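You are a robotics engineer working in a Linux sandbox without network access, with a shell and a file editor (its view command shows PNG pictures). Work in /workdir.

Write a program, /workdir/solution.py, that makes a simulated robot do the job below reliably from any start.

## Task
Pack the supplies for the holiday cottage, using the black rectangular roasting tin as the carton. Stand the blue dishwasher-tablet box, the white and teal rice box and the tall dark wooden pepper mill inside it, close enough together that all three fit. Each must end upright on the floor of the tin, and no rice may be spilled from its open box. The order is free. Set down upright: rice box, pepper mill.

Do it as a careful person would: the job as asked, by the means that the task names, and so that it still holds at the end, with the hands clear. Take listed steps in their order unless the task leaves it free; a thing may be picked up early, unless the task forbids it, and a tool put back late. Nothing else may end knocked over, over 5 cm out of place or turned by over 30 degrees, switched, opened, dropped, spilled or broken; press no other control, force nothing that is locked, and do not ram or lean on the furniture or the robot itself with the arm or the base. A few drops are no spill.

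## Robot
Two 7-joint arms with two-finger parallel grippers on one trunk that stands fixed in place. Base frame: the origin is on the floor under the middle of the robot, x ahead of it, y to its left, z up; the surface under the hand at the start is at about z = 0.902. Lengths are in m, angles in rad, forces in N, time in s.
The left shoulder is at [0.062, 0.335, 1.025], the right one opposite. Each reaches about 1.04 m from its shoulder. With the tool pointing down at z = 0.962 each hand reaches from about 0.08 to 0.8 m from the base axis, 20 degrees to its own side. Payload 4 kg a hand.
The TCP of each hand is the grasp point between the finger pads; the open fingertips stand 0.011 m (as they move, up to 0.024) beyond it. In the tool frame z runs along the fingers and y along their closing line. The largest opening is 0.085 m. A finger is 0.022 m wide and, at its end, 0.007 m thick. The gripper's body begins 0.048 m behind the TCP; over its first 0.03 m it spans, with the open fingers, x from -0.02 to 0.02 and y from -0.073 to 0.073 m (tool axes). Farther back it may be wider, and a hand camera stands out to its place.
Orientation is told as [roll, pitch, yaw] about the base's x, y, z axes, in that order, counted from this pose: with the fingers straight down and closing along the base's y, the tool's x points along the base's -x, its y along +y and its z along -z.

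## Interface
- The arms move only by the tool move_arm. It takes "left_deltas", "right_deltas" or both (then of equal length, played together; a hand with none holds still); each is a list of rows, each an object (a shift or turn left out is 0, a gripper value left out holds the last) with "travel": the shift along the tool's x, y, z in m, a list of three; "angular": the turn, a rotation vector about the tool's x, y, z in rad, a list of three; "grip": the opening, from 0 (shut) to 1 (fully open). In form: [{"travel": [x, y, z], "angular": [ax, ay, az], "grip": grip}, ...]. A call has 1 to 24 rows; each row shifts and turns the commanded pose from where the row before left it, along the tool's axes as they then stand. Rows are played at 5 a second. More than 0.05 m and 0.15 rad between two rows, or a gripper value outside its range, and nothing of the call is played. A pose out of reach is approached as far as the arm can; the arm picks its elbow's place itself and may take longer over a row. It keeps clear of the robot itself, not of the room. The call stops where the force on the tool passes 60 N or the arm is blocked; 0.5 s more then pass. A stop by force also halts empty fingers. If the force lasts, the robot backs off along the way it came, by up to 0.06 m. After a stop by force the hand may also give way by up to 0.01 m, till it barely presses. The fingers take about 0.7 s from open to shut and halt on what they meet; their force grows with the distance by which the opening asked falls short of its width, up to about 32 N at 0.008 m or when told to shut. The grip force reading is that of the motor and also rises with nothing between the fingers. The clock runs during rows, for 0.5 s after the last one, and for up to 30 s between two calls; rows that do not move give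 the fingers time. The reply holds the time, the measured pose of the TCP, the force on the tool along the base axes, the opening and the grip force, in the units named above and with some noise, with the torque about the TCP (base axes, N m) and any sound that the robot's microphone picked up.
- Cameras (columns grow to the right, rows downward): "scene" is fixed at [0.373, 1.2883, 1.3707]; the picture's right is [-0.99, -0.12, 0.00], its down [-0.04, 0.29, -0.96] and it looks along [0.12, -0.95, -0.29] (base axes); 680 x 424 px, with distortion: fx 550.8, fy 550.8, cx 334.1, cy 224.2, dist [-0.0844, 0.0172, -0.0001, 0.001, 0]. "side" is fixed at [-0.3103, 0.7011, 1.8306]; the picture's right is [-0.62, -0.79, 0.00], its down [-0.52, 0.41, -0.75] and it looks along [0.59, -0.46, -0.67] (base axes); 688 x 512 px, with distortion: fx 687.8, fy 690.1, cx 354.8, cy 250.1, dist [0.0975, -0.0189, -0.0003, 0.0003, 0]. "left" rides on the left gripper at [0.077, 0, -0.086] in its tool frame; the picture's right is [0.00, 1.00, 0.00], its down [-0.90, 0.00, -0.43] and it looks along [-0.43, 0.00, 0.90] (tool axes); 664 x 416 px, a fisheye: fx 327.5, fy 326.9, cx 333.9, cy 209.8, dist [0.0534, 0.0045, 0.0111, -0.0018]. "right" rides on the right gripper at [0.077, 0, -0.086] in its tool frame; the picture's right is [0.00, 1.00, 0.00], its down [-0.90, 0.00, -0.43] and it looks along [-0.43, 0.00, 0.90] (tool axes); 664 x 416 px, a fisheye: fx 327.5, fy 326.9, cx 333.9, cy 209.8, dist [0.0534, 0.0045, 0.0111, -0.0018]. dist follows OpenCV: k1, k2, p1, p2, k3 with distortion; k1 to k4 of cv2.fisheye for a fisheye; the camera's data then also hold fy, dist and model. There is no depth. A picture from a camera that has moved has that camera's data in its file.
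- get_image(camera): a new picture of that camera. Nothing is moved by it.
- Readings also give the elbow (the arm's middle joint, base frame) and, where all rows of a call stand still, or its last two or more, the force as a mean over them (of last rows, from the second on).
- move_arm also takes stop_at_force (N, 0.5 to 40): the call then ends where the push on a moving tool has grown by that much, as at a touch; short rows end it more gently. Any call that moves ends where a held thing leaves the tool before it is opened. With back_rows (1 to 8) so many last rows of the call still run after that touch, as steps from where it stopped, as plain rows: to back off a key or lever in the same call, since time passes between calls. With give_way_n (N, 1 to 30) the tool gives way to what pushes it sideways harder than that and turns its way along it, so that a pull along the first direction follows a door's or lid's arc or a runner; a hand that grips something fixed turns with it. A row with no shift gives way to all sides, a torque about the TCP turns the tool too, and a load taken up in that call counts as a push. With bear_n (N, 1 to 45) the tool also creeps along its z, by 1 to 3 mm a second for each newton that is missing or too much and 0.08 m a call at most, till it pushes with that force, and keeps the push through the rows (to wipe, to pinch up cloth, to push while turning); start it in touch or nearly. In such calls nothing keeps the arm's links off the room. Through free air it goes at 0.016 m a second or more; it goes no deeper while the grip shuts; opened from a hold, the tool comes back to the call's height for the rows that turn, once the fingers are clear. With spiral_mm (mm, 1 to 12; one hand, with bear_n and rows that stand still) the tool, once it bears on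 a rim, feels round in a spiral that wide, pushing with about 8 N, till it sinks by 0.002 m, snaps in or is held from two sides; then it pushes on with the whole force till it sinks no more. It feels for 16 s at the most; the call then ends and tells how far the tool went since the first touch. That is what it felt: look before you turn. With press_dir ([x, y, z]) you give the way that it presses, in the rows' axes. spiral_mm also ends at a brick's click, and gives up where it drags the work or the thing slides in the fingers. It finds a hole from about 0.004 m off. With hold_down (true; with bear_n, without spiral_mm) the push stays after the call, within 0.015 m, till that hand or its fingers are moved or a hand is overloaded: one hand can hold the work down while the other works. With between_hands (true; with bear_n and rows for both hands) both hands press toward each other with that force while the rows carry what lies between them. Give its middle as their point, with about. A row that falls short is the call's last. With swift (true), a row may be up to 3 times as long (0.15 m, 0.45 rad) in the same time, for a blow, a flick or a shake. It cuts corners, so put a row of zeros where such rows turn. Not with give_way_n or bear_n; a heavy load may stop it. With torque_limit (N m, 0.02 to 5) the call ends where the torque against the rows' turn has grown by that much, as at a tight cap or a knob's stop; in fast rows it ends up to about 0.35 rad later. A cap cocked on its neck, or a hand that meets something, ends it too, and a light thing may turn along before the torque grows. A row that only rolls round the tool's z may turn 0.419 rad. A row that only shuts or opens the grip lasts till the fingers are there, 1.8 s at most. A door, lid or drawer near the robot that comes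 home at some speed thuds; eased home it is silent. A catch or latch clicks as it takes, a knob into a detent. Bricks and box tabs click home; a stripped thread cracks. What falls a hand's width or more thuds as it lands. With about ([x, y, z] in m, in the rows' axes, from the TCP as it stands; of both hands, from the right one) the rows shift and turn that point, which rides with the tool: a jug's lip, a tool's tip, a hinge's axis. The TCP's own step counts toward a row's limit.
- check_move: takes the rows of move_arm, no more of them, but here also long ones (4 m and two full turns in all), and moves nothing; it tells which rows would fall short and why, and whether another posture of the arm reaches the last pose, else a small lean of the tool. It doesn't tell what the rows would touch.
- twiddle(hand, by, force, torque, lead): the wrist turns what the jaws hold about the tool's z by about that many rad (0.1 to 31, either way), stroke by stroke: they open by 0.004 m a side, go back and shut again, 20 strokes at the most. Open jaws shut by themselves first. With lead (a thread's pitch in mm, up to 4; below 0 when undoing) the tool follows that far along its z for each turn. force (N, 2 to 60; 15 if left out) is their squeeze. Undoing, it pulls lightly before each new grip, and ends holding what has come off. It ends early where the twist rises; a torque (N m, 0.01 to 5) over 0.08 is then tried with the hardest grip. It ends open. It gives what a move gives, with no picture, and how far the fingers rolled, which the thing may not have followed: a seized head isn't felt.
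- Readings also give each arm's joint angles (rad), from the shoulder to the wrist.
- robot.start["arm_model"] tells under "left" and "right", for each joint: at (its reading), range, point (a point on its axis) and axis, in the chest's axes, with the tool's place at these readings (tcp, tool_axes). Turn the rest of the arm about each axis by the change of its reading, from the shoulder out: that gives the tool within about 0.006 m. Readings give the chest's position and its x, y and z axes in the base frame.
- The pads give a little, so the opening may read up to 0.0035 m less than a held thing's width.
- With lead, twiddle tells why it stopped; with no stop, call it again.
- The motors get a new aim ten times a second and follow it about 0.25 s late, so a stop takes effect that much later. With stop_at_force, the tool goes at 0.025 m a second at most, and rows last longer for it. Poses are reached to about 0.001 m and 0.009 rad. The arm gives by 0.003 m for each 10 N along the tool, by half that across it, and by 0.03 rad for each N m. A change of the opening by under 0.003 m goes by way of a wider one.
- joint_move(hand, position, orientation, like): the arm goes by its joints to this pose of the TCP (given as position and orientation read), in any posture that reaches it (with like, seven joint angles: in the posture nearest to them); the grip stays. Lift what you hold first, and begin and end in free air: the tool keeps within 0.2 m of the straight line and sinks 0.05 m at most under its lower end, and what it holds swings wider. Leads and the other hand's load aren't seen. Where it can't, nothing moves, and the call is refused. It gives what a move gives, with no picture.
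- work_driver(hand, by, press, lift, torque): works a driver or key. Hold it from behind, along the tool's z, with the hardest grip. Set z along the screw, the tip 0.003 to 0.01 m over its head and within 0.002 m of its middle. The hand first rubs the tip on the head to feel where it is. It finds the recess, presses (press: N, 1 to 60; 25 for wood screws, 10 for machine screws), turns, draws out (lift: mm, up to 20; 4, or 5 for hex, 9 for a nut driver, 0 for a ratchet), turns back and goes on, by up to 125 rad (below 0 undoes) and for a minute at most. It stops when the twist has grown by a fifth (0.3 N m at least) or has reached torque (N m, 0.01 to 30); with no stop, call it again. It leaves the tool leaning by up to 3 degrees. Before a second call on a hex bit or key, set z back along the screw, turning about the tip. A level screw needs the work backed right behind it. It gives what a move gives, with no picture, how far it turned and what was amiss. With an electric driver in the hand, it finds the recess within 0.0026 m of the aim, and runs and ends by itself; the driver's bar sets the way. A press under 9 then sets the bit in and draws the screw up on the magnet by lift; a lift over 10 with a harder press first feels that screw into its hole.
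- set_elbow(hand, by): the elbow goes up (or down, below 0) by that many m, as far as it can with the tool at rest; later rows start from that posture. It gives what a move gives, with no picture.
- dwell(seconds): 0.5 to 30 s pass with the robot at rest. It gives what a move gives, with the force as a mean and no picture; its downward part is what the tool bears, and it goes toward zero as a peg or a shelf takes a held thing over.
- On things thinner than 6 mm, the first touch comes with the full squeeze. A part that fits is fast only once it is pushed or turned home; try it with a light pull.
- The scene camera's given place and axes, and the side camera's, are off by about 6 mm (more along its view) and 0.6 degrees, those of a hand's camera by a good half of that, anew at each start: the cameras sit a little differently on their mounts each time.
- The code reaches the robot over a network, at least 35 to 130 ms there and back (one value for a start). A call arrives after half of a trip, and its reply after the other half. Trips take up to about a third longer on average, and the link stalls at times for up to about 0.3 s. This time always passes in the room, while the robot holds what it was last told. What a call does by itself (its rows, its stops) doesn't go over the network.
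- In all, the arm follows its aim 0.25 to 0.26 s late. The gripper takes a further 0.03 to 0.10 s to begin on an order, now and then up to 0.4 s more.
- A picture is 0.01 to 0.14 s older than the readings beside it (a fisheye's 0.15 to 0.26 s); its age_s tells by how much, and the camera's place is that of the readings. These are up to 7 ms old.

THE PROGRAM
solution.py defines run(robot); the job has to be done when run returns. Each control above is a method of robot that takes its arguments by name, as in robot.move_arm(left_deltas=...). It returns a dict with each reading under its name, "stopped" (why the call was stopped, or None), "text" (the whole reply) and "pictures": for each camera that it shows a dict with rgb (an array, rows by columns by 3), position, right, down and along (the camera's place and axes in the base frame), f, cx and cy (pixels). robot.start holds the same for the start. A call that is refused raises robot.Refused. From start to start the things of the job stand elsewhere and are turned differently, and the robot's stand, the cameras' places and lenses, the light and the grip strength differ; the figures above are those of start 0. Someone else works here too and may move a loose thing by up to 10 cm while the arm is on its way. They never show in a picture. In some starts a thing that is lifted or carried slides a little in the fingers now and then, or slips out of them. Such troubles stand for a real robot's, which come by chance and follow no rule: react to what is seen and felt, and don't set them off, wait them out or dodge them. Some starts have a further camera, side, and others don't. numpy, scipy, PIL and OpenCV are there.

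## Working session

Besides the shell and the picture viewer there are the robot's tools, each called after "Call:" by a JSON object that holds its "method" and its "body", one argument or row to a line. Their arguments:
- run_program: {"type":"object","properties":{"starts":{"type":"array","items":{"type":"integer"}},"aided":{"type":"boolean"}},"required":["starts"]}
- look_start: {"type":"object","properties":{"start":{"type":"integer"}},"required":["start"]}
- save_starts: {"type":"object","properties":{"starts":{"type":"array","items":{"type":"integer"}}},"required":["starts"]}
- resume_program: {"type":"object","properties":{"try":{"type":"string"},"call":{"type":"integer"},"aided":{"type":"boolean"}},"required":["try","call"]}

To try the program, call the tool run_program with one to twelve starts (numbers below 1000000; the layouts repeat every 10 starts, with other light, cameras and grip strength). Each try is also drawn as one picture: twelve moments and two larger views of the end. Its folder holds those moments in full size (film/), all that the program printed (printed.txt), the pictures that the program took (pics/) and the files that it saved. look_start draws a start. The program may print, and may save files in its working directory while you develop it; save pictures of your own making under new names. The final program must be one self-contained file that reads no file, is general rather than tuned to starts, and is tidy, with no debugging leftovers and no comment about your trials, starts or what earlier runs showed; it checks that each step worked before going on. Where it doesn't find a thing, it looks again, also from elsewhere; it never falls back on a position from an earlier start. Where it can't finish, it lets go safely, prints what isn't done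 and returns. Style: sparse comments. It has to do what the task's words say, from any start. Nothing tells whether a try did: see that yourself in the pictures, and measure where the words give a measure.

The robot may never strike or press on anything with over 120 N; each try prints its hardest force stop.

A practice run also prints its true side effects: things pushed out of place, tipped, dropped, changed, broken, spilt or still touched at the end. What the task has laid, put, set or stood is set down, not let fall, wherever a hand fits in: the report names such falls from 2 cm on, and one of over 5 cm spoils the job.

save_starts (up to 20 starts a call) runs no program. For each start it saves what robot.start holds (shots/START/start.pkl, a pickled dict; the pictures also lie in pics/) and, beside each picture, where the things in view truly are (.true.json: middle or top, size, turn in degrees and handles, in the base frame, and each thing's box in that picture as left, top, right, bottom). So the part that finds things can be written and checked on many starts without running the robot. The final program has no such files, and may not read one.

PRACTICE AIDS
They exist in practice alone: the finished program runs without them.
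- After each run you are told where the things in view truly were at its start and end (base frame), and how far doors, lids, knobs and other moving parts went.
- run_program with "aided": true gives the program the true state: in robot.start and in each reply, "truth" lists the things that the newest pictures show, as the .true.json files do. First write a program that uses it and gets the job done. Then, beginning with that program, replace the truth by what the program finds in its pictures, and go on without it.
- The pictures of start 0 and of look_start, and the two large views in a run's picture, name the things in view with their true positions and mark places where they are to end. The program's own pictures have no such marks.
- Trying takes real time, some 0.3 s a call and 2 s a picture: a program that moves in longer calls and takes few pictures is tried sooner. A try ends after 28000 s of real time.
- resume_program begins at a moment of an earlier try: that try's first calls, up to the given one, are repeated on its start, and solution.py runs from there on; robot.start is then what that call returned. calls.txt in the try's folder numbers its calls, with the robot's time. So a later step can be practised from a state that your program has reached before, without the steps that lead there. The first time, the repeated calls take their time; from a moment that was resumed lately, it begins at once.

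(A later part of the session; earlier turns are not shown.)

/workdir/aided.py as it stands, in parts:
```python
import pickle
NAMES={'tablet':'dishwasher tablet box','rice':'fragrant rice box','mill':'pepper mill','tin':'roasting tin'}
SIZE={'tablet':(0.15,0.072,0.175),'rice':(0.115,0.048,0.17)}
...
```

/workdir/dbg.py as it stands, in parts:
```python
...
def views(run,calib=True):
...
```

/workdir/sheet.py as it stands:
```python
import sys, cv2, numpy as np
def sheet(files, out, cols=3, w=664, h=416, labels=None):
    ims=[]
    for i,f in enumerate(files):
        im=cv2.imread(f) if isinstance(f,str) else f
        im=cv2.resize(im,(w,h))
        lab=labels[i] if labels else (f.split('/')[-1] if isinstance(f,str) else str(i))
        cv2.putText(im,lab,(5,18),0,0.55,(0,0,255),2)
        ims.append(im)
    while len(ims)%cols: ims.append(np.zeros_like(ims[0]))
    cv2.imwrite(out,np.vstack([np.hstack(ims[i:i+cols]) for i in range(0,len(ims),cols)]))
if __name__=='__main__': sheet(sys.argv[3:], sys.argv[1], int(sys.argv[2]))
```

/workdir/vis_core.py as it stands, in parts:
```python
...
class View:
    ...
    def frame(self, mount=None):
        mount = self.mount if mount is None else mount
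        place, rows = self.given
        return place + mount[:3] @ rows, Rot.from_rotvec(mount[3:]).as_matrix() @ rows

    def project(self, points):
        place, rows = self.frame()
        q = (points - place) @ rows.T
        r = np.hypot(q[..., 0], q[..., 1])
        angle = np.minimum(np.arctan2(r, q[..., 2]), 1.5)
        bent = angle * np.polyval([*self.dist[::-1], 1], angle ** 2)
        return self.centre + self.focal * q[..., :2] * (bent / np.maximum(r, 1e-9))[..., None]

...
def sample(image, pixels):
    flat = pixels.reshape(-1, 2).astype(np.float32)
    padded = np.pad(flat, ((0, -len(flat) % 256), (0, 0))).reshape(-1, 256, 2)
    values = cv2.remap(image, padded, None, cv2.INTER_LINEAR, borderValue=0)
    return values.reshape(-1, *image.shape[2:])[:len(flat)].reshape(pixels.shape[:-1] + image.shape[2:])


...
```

View /workdir/v/a.png

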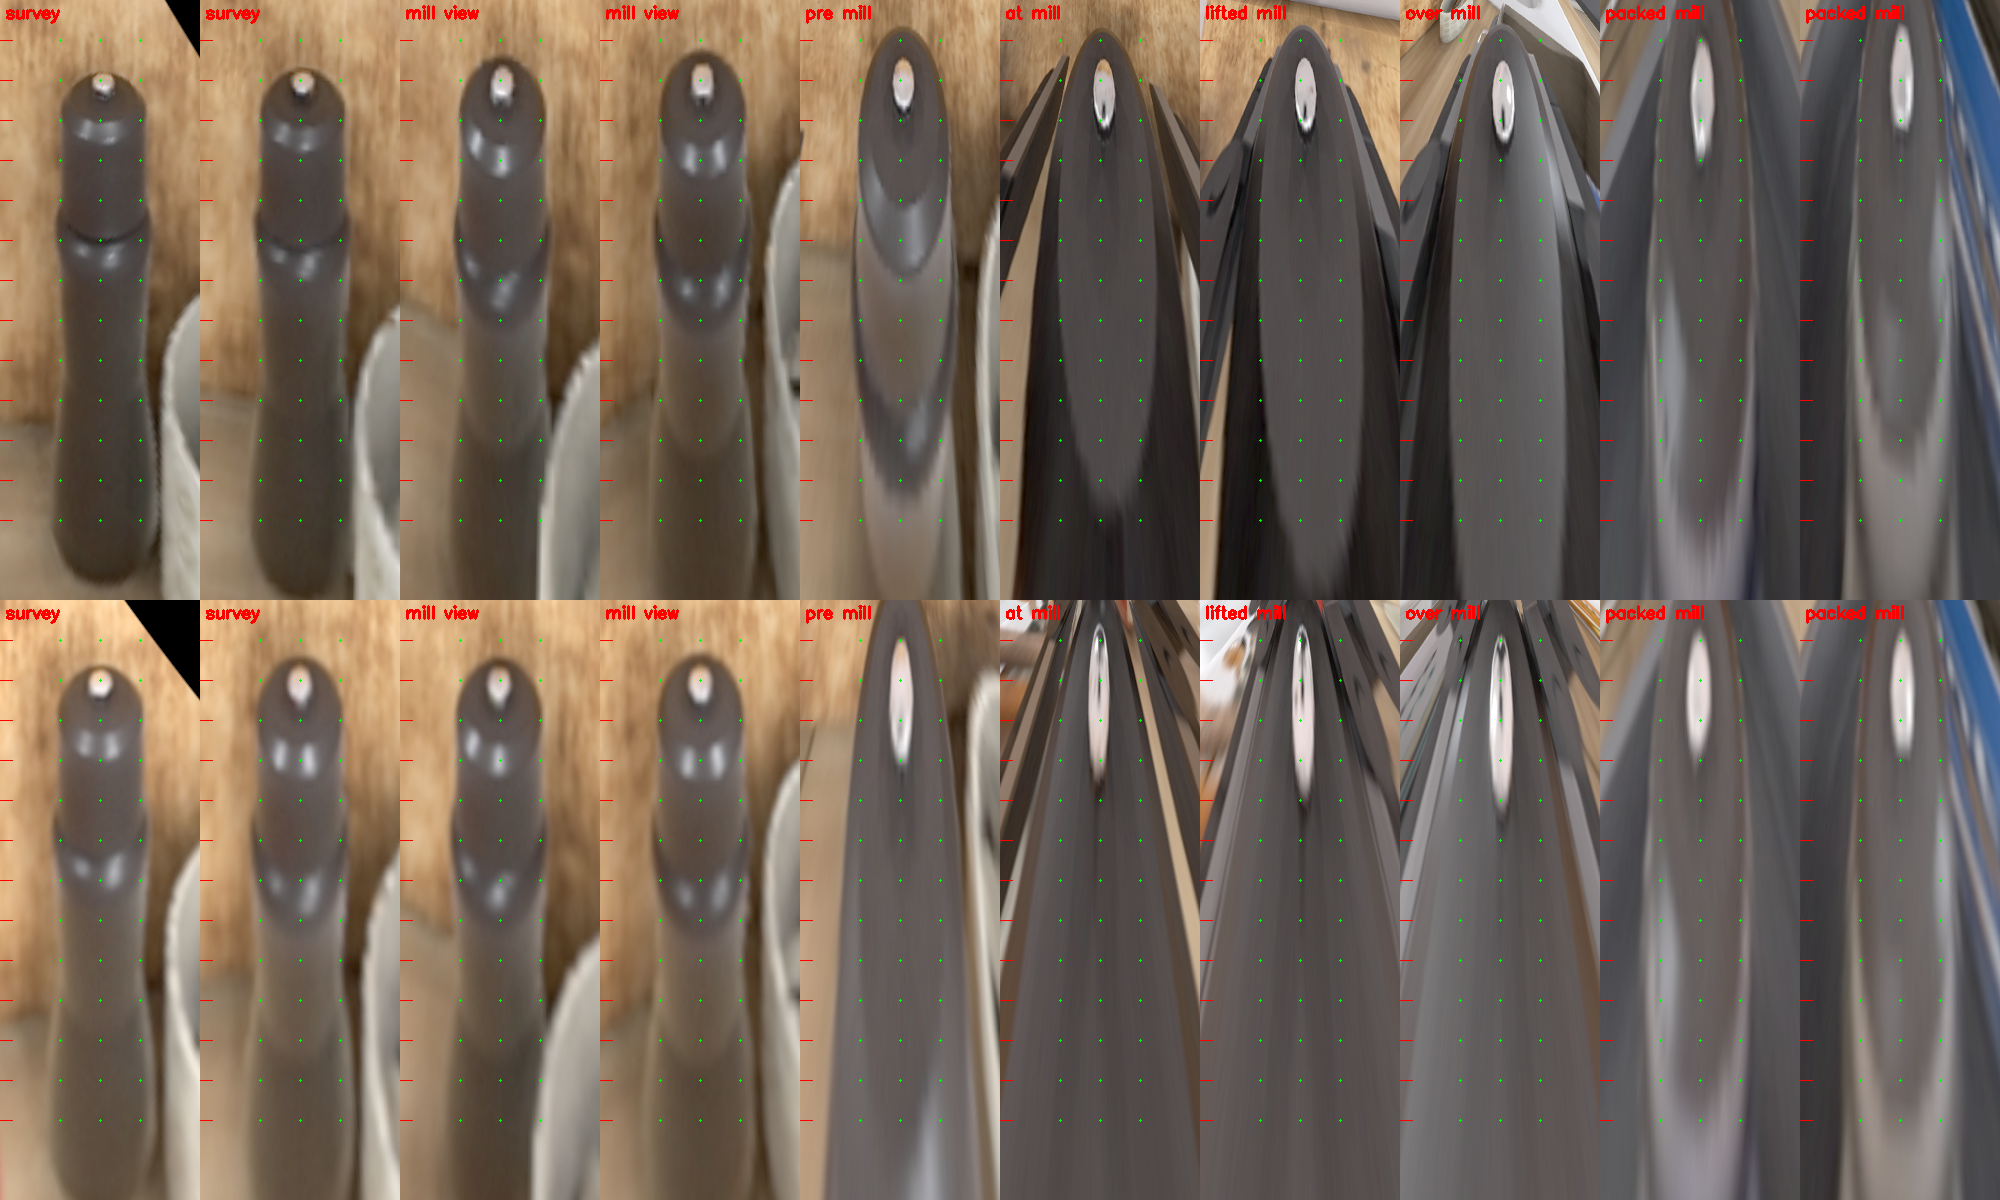

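View /workdir/v/b.png

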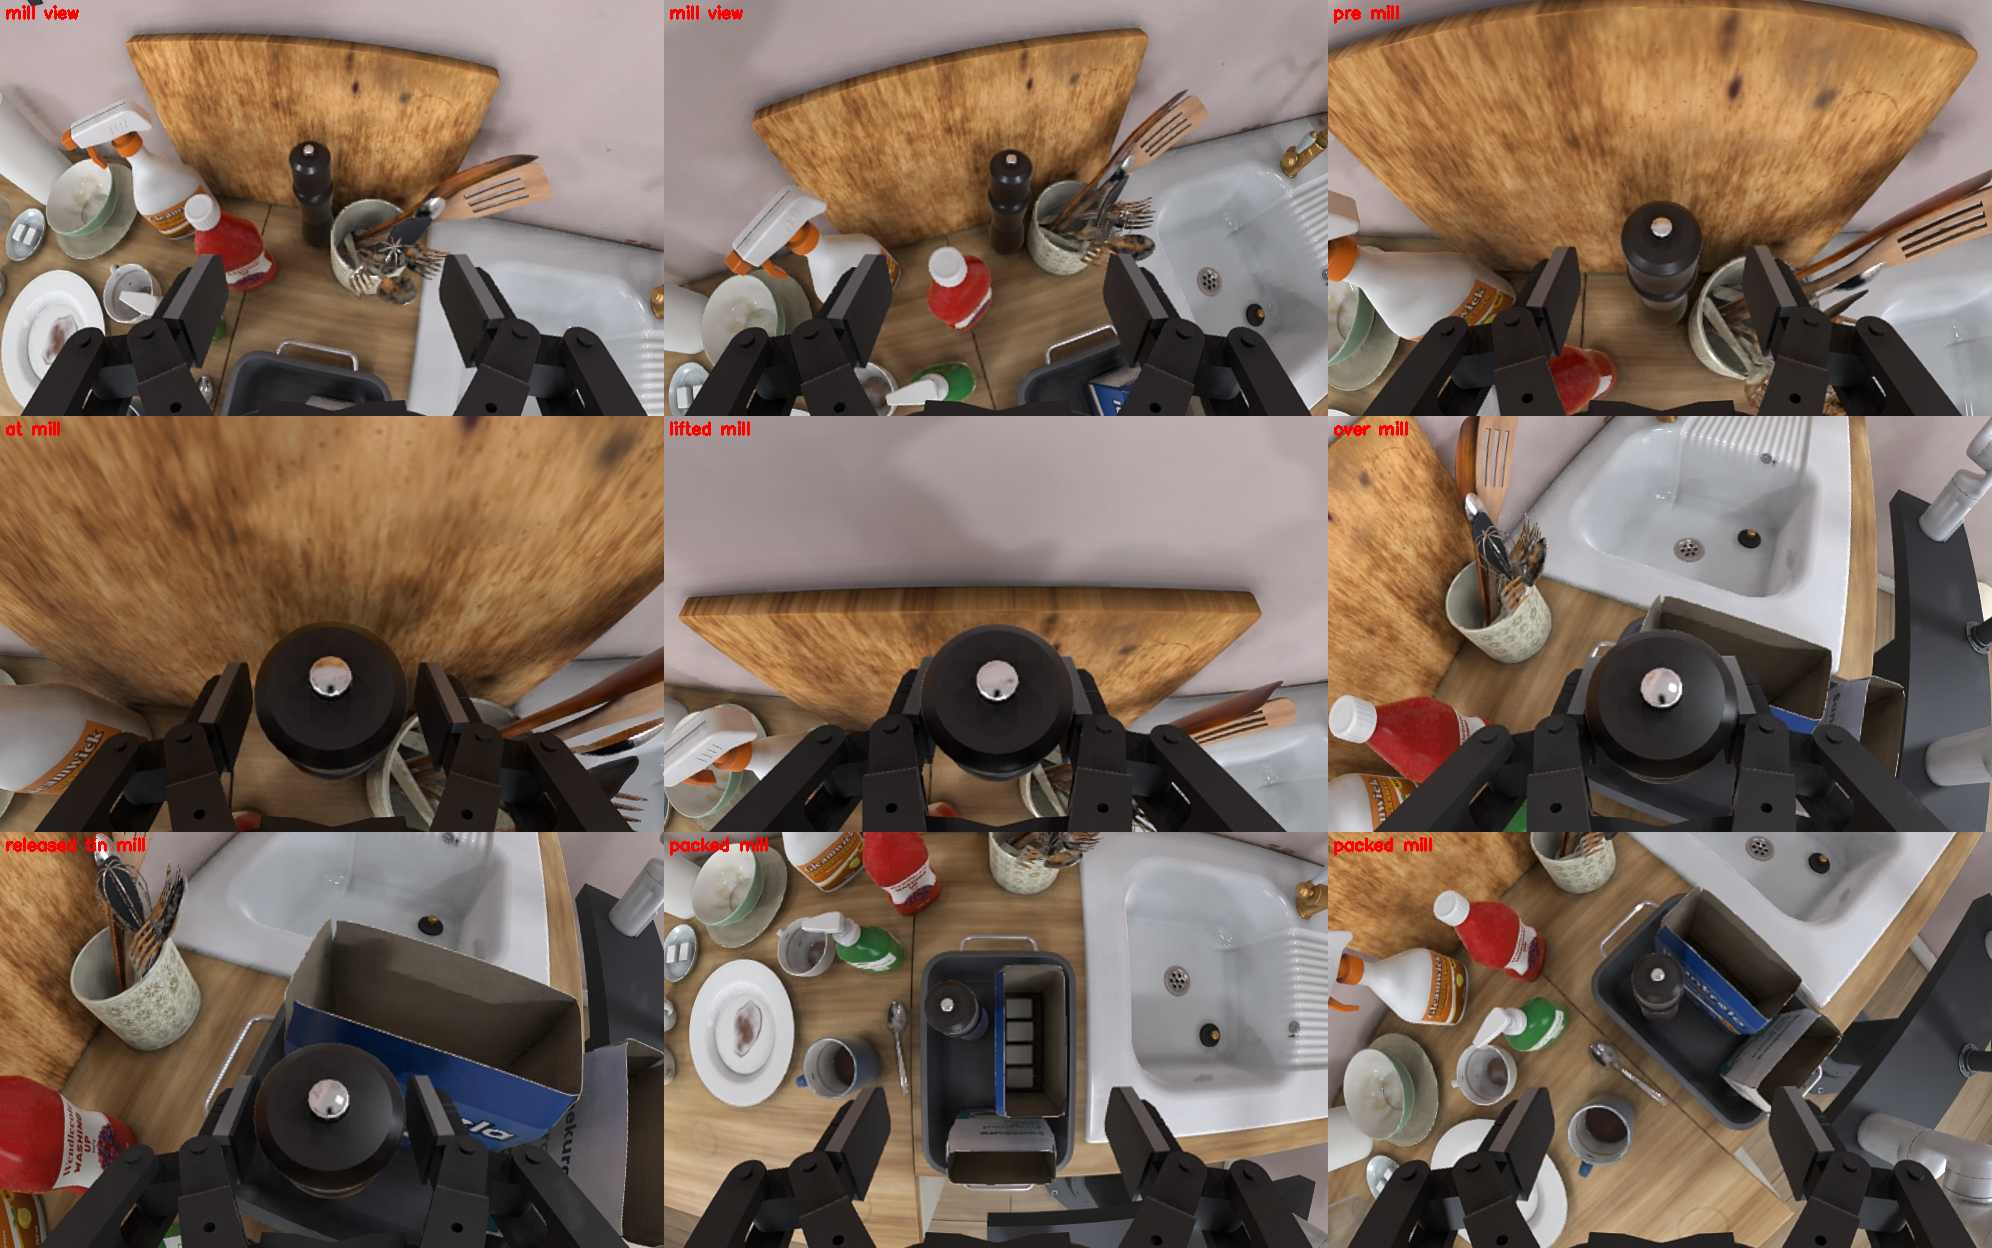

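```bash
cd /workdir && cat > vis_find.py <<'E'
from vis_core import *


def unit(a):
    return np.array([np.cos(a), np.sin(a)])


def turn_of(spot):
    return Rot.from_euler('ZYX', spot[3:]).as_matrix()


def placed(spot, points):
    """A spot is x, y, z, yaw, pitch and roll of the middle of a thing's top."""
    return spot[:3] + points @ turn_of(spot).T


def contrast(change, channel):
    return np.maximum(change[channel], 0.4 * abs(change).max(0))


def level_grid(centre, reach, z, cell):
    ticks = np.arange(-reach, reach, cell)
    x, y = np.meshgrid(centre[0] + ticks, centre[1] + ticks, indexing='ij')
    return np.dstack([x, y, np.full_like(x, z)])


def peaks(score, count=3):
    score = score.astype(np.float32)
    tops = np.argwhere((score == cv2.dilate(score, np.ones((7, 7), np.uint8))) & (score > 0))
    return sorted(map(tuple, tops), key=lambda i: -score[i])[:count]


class Vessel:
    """An open box or tin, known by the size of its dull, dark opening."""

    def __init__(self, name, size, opening, corner, channel):
        self.name, self.channel, self.half = name, channel, np.array(opening) / 2
        self.length, self.width, self.height = size
        along = np.linspace(-1, 1, 15)[:, None] * [*(self.half - corner), 0]
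        self.out = np.array([[1.0, 0, 0], [0, 1, 0], [-1, 0, 0], [0, -1, 0]])[:, None].repeat(15, 1)
        self.points = self.out * [*self.half, 0] + along * abs(self.out[..., [1, 0, 2]])

    def outline(self, spot, view):
        """Points of each side, points 1 mm along from them, and points 1 mm to the bright side."""
        return placed(spot, self.points + 0.001 * np.stack([0 * self.out, np.cross([0, 0, 1], self.out), self.out]))

    @staticmethod
    def dull(log):
        tint = np.maximum(log[0] - log[2] - 0.35, log[2] - log[0] - 0.25)
        return np.clip(1 - tint / 0.2, 0, 1) * np.clip(-log.mean(0) / 0.25, 0, 1)

    def likeness(self, views, spot):
        inner = placed(spot, 0.75 * self.points.reshape(-1, 3))
        return share(views, inner, lambda colour: self.dull(np.log(colour + 0.04)))

    def guesses(self, views, centre, reach, z, cell=0.0025):
        grid, angles = level_grid(centre, reach + self.half[0], z, cell), np.radians(np.arange(0, 360, 5))
        edge, dull, total = np.full((72, *grid.shape[:2]), 0.05, np.float32), 0, 0.2
        for view in views:
            pixels = view.project(grid)
            flat = np.log(np.moveaxis(cv2.GaussianBlur(sample(view.colour, pixels), (0, 0), 0.8), -1, 0).copy() + 0.04)
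            seen = cv2.erode(sample(view.free, pixels), np.ones((5, 5), np.uint8))
            dx, dy = np.gradient(flat, axis=(1, 2))
            for layer, (c, s) in zip(edge, unit(angles).T.astype(np.float32)):
                rise = contrast(c * dx + s * dy, self.channel) - abs(c * dy - s * dx)[self.channel]
                layer += seen * np.clip(rise / 0.12, 0, 1)
            dull, total = dull + seen * self.dull(flat), total + seen
        edge, dull = edge / total, (dull + 0.15) / total

        def mean(image, yaw, points):
            steps = np.round(placed(np.array([0, 0, 0, yaw, 0, 0]), points)[:, :2] / cell).astype(int)
            return sum(np.roll(image, -step, (0, 1)) for step in steps) / len(steps)

        scores = np.array([
            np.prod([0.1 + mean(edge[(i + 18 * k) % 72], yaw, side[::2]) for k, side in enumerate(self.points)], 0)
            * mean(dull, yaw, 0.75 * self.points[:, ::7].reshape(-1, 3)) ** 4 for i, yaw in enumerate(angles[:36])])
        near = np.linalg.norm(grid[..., :2] - centre[:2], axis=-1) < reach
        return [np.r_[grid[i], angles[scores[:, i[0], i[1]].argmax()], 0, 0] for i in peaks(scores.max(0) * near)]


class Mill:
    """The pepper mill, known by the bright knob on its tall dark body. Its spot is the knob."""
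    name, length, width, height, channel = 'pepper mill', 0.054, 0.054, 0.216, 0
    body = np.array([[*(0.013 * unit(a)), -0.012] for a in np.arange(8) * np.pi / 4]
                    + [[0, 0, z] for z in np.linspace(-0.06, -0.16, 6)])

    def outline(self, spot, view):
        ray = spot[:3] - view.frame()[0]
        ray /= np.linalg.norm(ray)
        across = np.cross(ray + 0.2 * view.tool[:, 0], [0, 0, 1])
        across /= np.linalg.norm(across)

        def arc(centre, radius, up, angles, bright):
            c, s = unit(angles)[..., None]
            out, along = c * up + s * across, c * across - s * up
            return centre + radius * out + 0.001 * np.stack([0 * out, along, bright * out])

        angles, far = np.linspace(-1.4, 1.4, 15), np.cross([0, 0, 1], across)
        knob = [arc(spot[:3], 0.0056, np.cross(across, ray), angles + a, -1) for a in (0, np.pi)]
        return np.stack(knob + [arc(placed(spot, np.array([0, 0, -0.015])), 0.0215, far, angles, 1)], 1)

    @staticmethod
    def dark(colour):
        return np.clip((0.6 - colour.max(0)) / 0.2, 0, 1)

    def likeness(self, views, spot):
        return share(views, placed(spot, self.body), self.dark)

    def guesses(self, views, centre, reach, z):
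        grid, score, total = level_grid(centre, reach, z, 0.0025), 0, 0.5
        for view in views:
            pixels = view.project(grid)
            knob = cv2.dilate(sample(view.colour, pixels).min(-1), np.ones((3, 3), np.uint8))
            dark = self.dark(np.moveaxis(view.colour, -1, 0))
            body = np.mean([sample(dark, view.project(grid + point)) for point in self.body], 0)
            seen = sample(view.free, pixels)
            score, total = score + seen * np.clip(knob - 0.3, 0, 0.3) * body ** 4, total + seen
        return [np.r_[grid[i], 0, 0, 0] for i in peaks(score / total)]


def share(views, points, test):
    """The mean of a colour test over those of the points that are in view."""
    pixels = [view.project(points) for view in views]
    seen = np.array([sample(view.free, at) for view, at in zip(views, pixels)])
    return (seen * [test(sample(view.colour, at).T) for view, at in zip(views, pixels)]).sum() / (seen.sum() + 1e-6)


def edges(view, thing, spot, reach):
    """Where the picture has the thing's outline, within reach of where the spot puts it."""
    at, ahead, outside = view.project(thing.outline(spot, view))
    tangent = (ahead - at) / np.linalg.norm(ahead - at + 1e-9, axis=-1, keepdims=True)
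    normal = tangent[..., ::-1] * [1, -1]
    scale = ((outside - at) * normal).sum(-1, keepdims=True)
    normal, ticks = normal * np.sign(scale), np.linspace(-1, 1, 41)
    steps = ticks * np.clip(abs(scale) * reach / 0.001, 2.5, 40)
    line = at[..., None, :] + steps[..., None] * normal[..., None, :]
    dark, bright = (np.moveaxis(np.mean([sample(view.colour, line + (k * normal + t * tangent)[..., None, :])
                                         for t in (-2, 0, 2)], 0), -1, 0) for k in (-1.2, 1.2))
    rise = contrast(bright - dark, thing.channel) * (sample(view.free, line) > 0.99)
    pick = np.argmax(rise * (1 - 0.6 * ticks ** 2), -1)[..., None]
    strength = np.take_along_axis(rise / ((bright + dark).mean(0) / 2 + 0.1), pick, -1)[..., 0]
    seen = sample(view.free, at) > 0.99
    weight = np.clip(strength / 0.15, 0, 1) * seen * (abs(ticks[pick[..., 0]]) < 1)
    return at + np.take_along_axis(steps, pick, -1) * normal, normal, weight, seen


def fit(views, thing, guess, spread):
    """Fits the outline to the pictures. Gives the spot and a score, from 0 to 1, for how well they agree."""
    spot, spread = np.array(guess, float), np.array(spread)
    for reach in (0.008, 0.005, 0.003, 0.002):
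        at, normal, weight, seen = map(np.array, zip(*[edges(view, thing, spot, reach) for view in views]))

        def misses(s):
            return ((np.array([view.project(thing.outline(s, view)[0]) for view in views]) - at) * normal).sum(-1)

        slopes = np.array([(misses(spot + 1e-5 * d) - misses(spot)).ravel() / 1e-5 for d in np.eye(6)])
        for _ in range(5):
            miss = misses(spot).ravel()
            pull = slopes * 0.2 * weight.ravel() / (1 + (miss / (500 * reach)) ** 2)
            spot -= np.linalg.solve(pull @ slopes.T + np.diag(spread ** -2), pull @ miss + (spot - guess) / spread ** 2)
    count = seen.sum((0, 2))
    sides = (weight * (abs(misses(spot)) < 2)).sum((0, 2))[count >= 4] / count[count >= 4]
    if len(sides) < 3:
        return spot, 0.0
    return spot, (0.75 * sides.mean() + 0.25 * sides.min()) * min(1, thing.likeness(views, spot) / 0.8)


TABLETS = Vessel('tablet box', (0.15, 0.072, 0.177), (0.1397, 0.0552), 0.008, 2)
RICE = Vessel('rice box', (0.115, 0.048, 0.172), (0.1042, 0.0344), 0.007, 2)
TIN = Vessel('tin', (0.294, 0.2, 0.067), (0.2945, 0.1985), 0.045, 0)
MILL = Mill()
TH={'tablet':TABLETS,'rice':RICE,'tin':TIN,'mill':MILL}
E
sed -i '/self.log = np.log/d' vis_core.py
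cat > t3.py <<'E'
from dbg import *
from vis_find import *
import sys,time
RUNS=['004_start0']+[f'005_start{i}' for i in range(1,10)]
def tspot(l,k):
    t=l['truth'][k]
    return np.array([*t['centre'][:2],t['centre'][2]-t['size'][2]/2+TH[k].height,np.radians(t['yaw']) if k!='mill' else 0,0,0])
def err(s,t):
    d=s[:2]-t[:2]
    return np.array([d@unit(t[3])*1e3,d@unit(t[3]+np.pi/2)*1e3,(s[2]-t[2])*1e3,np.degrees((s[3]-t[3]+np.pi/2)%np.pi-np.pi/2),*np.degrees(s[4:])])
np.set_printoptions(precision=1,suppress=True,linewidth=200)
SP=[.02,.02,.005,.2,1e-4,1e-4]
if __name__=='__main__':
  for run in RUNS:
    L=views(run); out=[]
    for k,V in (('rice',L[:5]),('tablet',L[:5]),('tin',L[5:9]),('mill',L[5:9])):
        t=tspot(V[-1],k); vs=[l['v'] for l in V]
        G=TH[k].guesses(vs,np.array((0.58,-0.25) if k in('rice','tablet') else (0.6,0.42)),0.32,0.905+TH[k].height)
        R=[fit(vs,TH[k],g,SP) for g in G]
        out.append(f"{k} {err(R[0][0],t)[:4]} {R[0][1]:.2f}|"+' '.join(f'{r[1]:.2f}' for r in R[1:] if np.linalg.norm(r[0][:2]-t[:2])>0.005))
    print(run[-1],'  '.join(out))
E
time timeout 500 python -u t3.py
```

```text
0 rice [-1.5  1.6 -3.7 -0.3] 0.98|0.65 0.56  tablet [ 3.1 -0.3 -3.   0. ] 0.94|0.53 0.51  tin [13.4  0.2  8.4 -0.1] 0.87|0.72  mill [-22.3   1.3  -3.1   0. ] 0.71|0.40
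1 rice [-0.2  0.9  3.3  0.1] 0.98|0.53 0.58  tablet [ 3.3 -0.9  2.6  0.2] 0.93|0.48 0.38  tin [  0.6 -10.8   1.6  -0. ] 0.73|0.77  mill [ 4.  -1.1  1.5 -0. ] 0.74|0.76 0.58
2 rice [-1.   0.5 -0.9  0.1] 0.96|0.58 0.51  tablet [ 1.1 -1.  -1.  -0. ] 0.95|0.45 0.55  tin [13.4  0.2  8.1 -0.1] 0.87|0.75 0.82  mill [ 4.4 -0.2  1.   0. ] 0.83|0.80
3 rice [-1.7  0.6 -1.2 -0.1] 0.97|0.59 0.58  tablet [ 1.5 -0.8 -1.5  0.5] 0.97|0.59 0.55  tin [13.   0.5  7.5 -0.1] 0.88|0.73  mill [ 3.5  0.7  0.9 -0. ] 0.87|0.81 0.54
4 rice [-2.5 -0.1 -1.4 -0.1] 1.00|0.54 0.57  tablet [ 3.3 -0.6 -1.2  0.4] 0.93|0.46 0.48  tin [14.  -0.7  6.2 -0. ] 0.90|0.72  mill [ 0.9  0.2  2.3 -0. ] 1.00|0.70 0.38
5 rice [-0.3  1.4 -1.  -0.2] 0.96|0.61 0.56  tablet [ 2.6  0.2 -0.1  0.4] 0.94|0.52 0.57  tin [14.3  0.6  8.4 -0.1] 0.87|0.74 0.66  mill [ 1.4  0.4  2.3 -0. ] 1.00|0.70 0.33
6 rice [-1.5  0.3 -1.  -0. ] 0.99|0.61 0.53  tablet [ 1.6 -1.2 -0.6  0.5] 0.97|0.50 0.49  tin [15.2 -0.7  7.5  0.2] 0.88|0.73  mill [ 2.  -0.1  3.1 -0. ] 1.00|0.58 0.36
7 rice [-2.4 -0.  -3.4 -0.1] 0.97|0.52 0.55  tablet [ 2.7  0.5 -2.2  0.2] 0.93|0.55 0.58  tin [13.6 -0.5  5.9 -0.2] 0.90|0.66  mill [ 2.3  0.6  1.8 -0. ] 0.87|0.73
8 rice [-1.7  0.4 -3.8 -0. ] 0.98|0.58 0.49  tablet [ 2.4 -0.1 -2.5  0. ] 0.98|0.37 0.49  tin [13.2 -0.3  8.3  0. ] 0.89|0.77  mill [ 3.3 -0.2  1.5  0. ] 0.88|0.84
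9 rice [-1.9  0.3 -2.   0.1] 0.97|0.60 0.53  tablet [ 2.3 -1.9 -0.4 -0.1] 0.97|0.51 0.67  tin [-0.4 -0.6  0.3  0.1] 0.93|0.83 0.89  mill [ 2.7 -0.3  1.3 -0. ] 0.77|0.81
real	1m23.224s
user	1m20.224s
sys	0m1.789s
```

```bash
cd /workdir && python - <<'E'
s=open('vis_find.py').read()
a=s.index("        along = np.linspace(-1, 1, 15)[:, None] * [*"); b=s.index("    def outline(self, spot, view):\n        \"\"\"Points")
s=s[:a]+'''        self.points, self.out = np.zeros((2, 4, 15, 3))
        for k in range(4):
            far, straight = np.roll(self.half - corner, k)
            along = np.linspace(-1, 1, 15) * (straight + 0.5 * corner)
            flat = np.clip(along, -straight, straight)
            self.out[k, :, :2] = unit(k * np.pi / 2 + (along - flat) / corner).T
            self.points[k, :, :2] = far * unit(k * np.pi / 2) + np.outer(flat, unit((k + 1) * np.pi / 2))
        self.points += corner * self.out
        self.inner = self.points - 0.005 * self.out

'''+s[b:]
s=s.replace('''        inner = placed(spot, 0.75 * self.points.reshape(-1, 3))
        return share(views, inner, lambda''','''        return share(views, placed(spot, self.inner.reshape(-1, 3)), lambda''')
a=s.index("        scores = np.array(["); b=s.index("        near = np.linalg.norm(grid")
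s=s[:a]+'''        scores = np.ones((36, *grid.shape[:2]), np.float32)
        for i, k in itertools.product(range(36), range(4)):
            scores[i] *= 0.15 + mean(edge[(i + 18 * k) % 72], angles[i], self.points[k, 1::2])
            scores[i] *= 0.1 + mean(dull, angles[i], self.inner[k, 1::4])
'''+s[b:]
s=s.replace("layer += seen * np.clip(rise / 0.12, 0, 1)","layer += seen * np.clip(rise / 0.2, 0, 1)")
s=s.replace('''            knob = cv2.dilate(sample(view.colour, pixels).min(-1), np.ones((3, 3), np.uint8))
''','''            knob = cv2.blur(np.clip(sample(view.colour, pixels).min(-1) - 0.3, 0, 0.4), (3, 3))
''').replace("score + seen * np.clip(knob - 0.3, 0, 0.3) * body ** 4","score + seen * np.log(0.01 + knob * body ** 2)").replace("peaks(score / total)","peaks(np.exp((score - 2.3) / total))")
open('vis_find.py','w').write(s)
E
time timeout 500 python -u t3.py
```

```text
0 rice [-1.5  1.6 -3.8 -0.4] 0.97|0.66 0.60  tablet [ 3.1 -0.3 -3.   0.1] 0.95|0.50 0.36  tin [ 2.5 -3.5 -8.9  0.1] 0.88|0.63 0.49  mill [ 0.2  0.2  3.2 -0. ] 1.00|0.58 0.27
1 rice [-0.3  0.9  3.3  0.2] 0.97|0.54 0.46  tablet [ 3.3 -0.9  2.6  0.2] 0.93|0.40 0.45  tin [ 0.7 -1.4  1.6 -0. ] 0.94|0.69 0.49  mill [ 4.1 -1.1  1.5 -0. ] 0.76|0.50 0.40
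2 rice [-1.   0.5 -1.   0.1] 0.97|0.61 0.54  tablet [ 1.1 -1.  -1.1 -0. ] 0.95|0.42 0.25  tin [ 1.1  0.3  2.6 -0.1] 0.90|0.58 0.55  mill [ 4.6 -0.1  0.7 -0. ] 0.83|0.33 0.44
3 rice [-1.7  0.6 -1.4 -0.1] 0.96|0.60 0.59  tablet [ 1.5 -0.7 -1.5  0.6] 0.98|0.61 0.37  tin [0.7 0.4 2.3 0. ] 0.92|0.52 0.50  mill [3.5 0.6 1.  0. ] 0.87|0.32 0.42
4 rice [-2.6 -0.1 -1.4 -0.2] 1.00|0.55 0.58  tablet [ 3.3 -0.6 -1.2  0.3] 0.94|0.45 0.44  tin [ 0.7 -0.6  2.8 -0. ] 0.91|0.63 0.51  mill [ 0.8  0.1  2.3 -0. ] 1.00|0.39 0.27
5 rice [-0.3  1.4 -1.1 -0.2] 0.96|0.62 0.57  tablet [ 2.6  0.2 -0.1  0.4] 0.95|0.46 0.37  tin [ 1.1 -5.5 -1.2 -0.5] 0.66|0.60 0.54  mill [ 1.3  0.4  2.5 -0. ] 1.00|0.56 0.35
6 rice [-1.5  0.3 -1.  -0.1] 0.99|0.62 0.55  tablet [ 1.6 -1.1 -0.6  0.5] 0.97|0.55 0.44  tin [ 2.1 -0.8  2.9  0.1] 0.91|0.69 0.52  mill [ 1.8 -0.1  3.4 -0. ] 1.00|0.29 0.36
7 rice [-2.4  0.  -3.5 -0.1] 0.97|0.54 0.57  tablet [ 2.7  0.5 -2.3  0.2] 0.93|0.57 0.53  tin [ 0.5 -0.2  2.1  0.1] 0.91|0.63 0.45  mill [ 2.4  0.6  1.7 -0. ] 0.83|0.20 0.32
8 rice [-1.7  0.5 -3.9 -0. ] 0.98|0.60 0.51  tablet [ 2.4 -0.1 -2.5 -0. ] 0.98|0.39 0.40  tin [ 1.4 -6.6 -1.9 -0.3] 0.69|0.55 0.57  mill [ 3.6 -0.2  1.3  0. ] 0.90|0.34 0.42
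9 rice [-1.9  0.3 -2.1  0. ] 0.97|0.60 0.54  tablet [ 2.2 -1.9 -0.4 -0.2] 0.98|0.55 0.49  tin [-0.5 -0.7  1.4  0.1] 0.93|0.53 0.39  mill [ 3.3 -0.2  0.9 -0. ] 0.77|0.20 0.27
real	1m14.985s
user	1m12.853s
sys	0m2.236s
```

```bash
cd /workdir && cat >> dbg.py <<'E'
def overlay(v,thing,spot,reach=0.003,R=None,size=480):
    from vis_find import edges
    at=v.project(thing.outline(spot,v)[0]); f,n,w,seen=edges(v,thing,spot,reach)
    c=(at.reshape(-1,2).min(0)+at.reshape(-1,2).max(0))/2; R=R or np.ptp(at.reshape(-1,2),axis=0).max()*0.65; R=min(R,330); S=size/(2*R)
    M=np.array([[S,0,size/2-S*c[0]],[0,S,size/2-S*c[1]]])
    im=(255*(v.rgb[:,:,::-1]/255.)**0.7*(0.6+0.4*v.free[...,None])).astype(np.uint8)
    im=cv2.warpAffine(im,M,(size,size),flags=cv2.INTER_CUBIC)
    for p,q,ww in zip(at.reshape(-1,2),f.reshape(-1,2),w.ravel()):
        cv2.circle(im,tuple((M@[*p,1]).round().astype(int)),2,(0,0,255),-1)
        if ww>0: cv2.circle(im,tuple((M@[*q,1]).round().astype(int)),1,(0,int(255*ww),0),-1)
    return im
E
cat > t10.py <<'E'
from t3 import *
from sheet import sheet
ims=[]
for run,k in (('005_start5','tin'),('004_start0','tin'),('005_start1','mill')):
    L=views(run); V=L[5:9]; vs=[l['v'] for l in V]
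    G=TH[k].guesses(vs,np.array((0.6,0.42)),0.32,0.905+TH[k].height); t=tspot(V[0],k)
    s,sc=fit(vs,TH[k],G[0],SP); print(err(G[0],t),err(s,t),sc, err(fit(vs,TH[k],t,SP)[0],t),fit(vs,TH[k],t,SP)[1])
    ims+=[overlay(v,TH[k],s) for v in vs]
sheet(ims,'v/a.png',4,480,480)
E
python t10.py
```

```text
[ 0.3 -2.2  1.5  0.   0.   0. ] [ 1.1 -5.5 -1.2 -0.5  0.   0. ] 0.662998415409408 [ 1.4  0.5  3.7 -0.  -0.  -0. ] 0.8824660020971422
[ 0.3 -2.2  1.5  0.   0.   0. ] [ 2.5 -3.5 -8.9  0.1 -0.  -0. ] 0.8833242421564849 [ 1.5  0.2  0.3  0.2 -0.  -0. ] 0.5933253243188887
[ 0.5 -1.   1.5  0.   0.   0. ] [ 4.1 -1.1  1.5 -0.  -0.  -0. ] 0.7573343912760416 [ 5.2 -1.   0.6 -0.  -0.  -0. ] 0.7416666666666666
```

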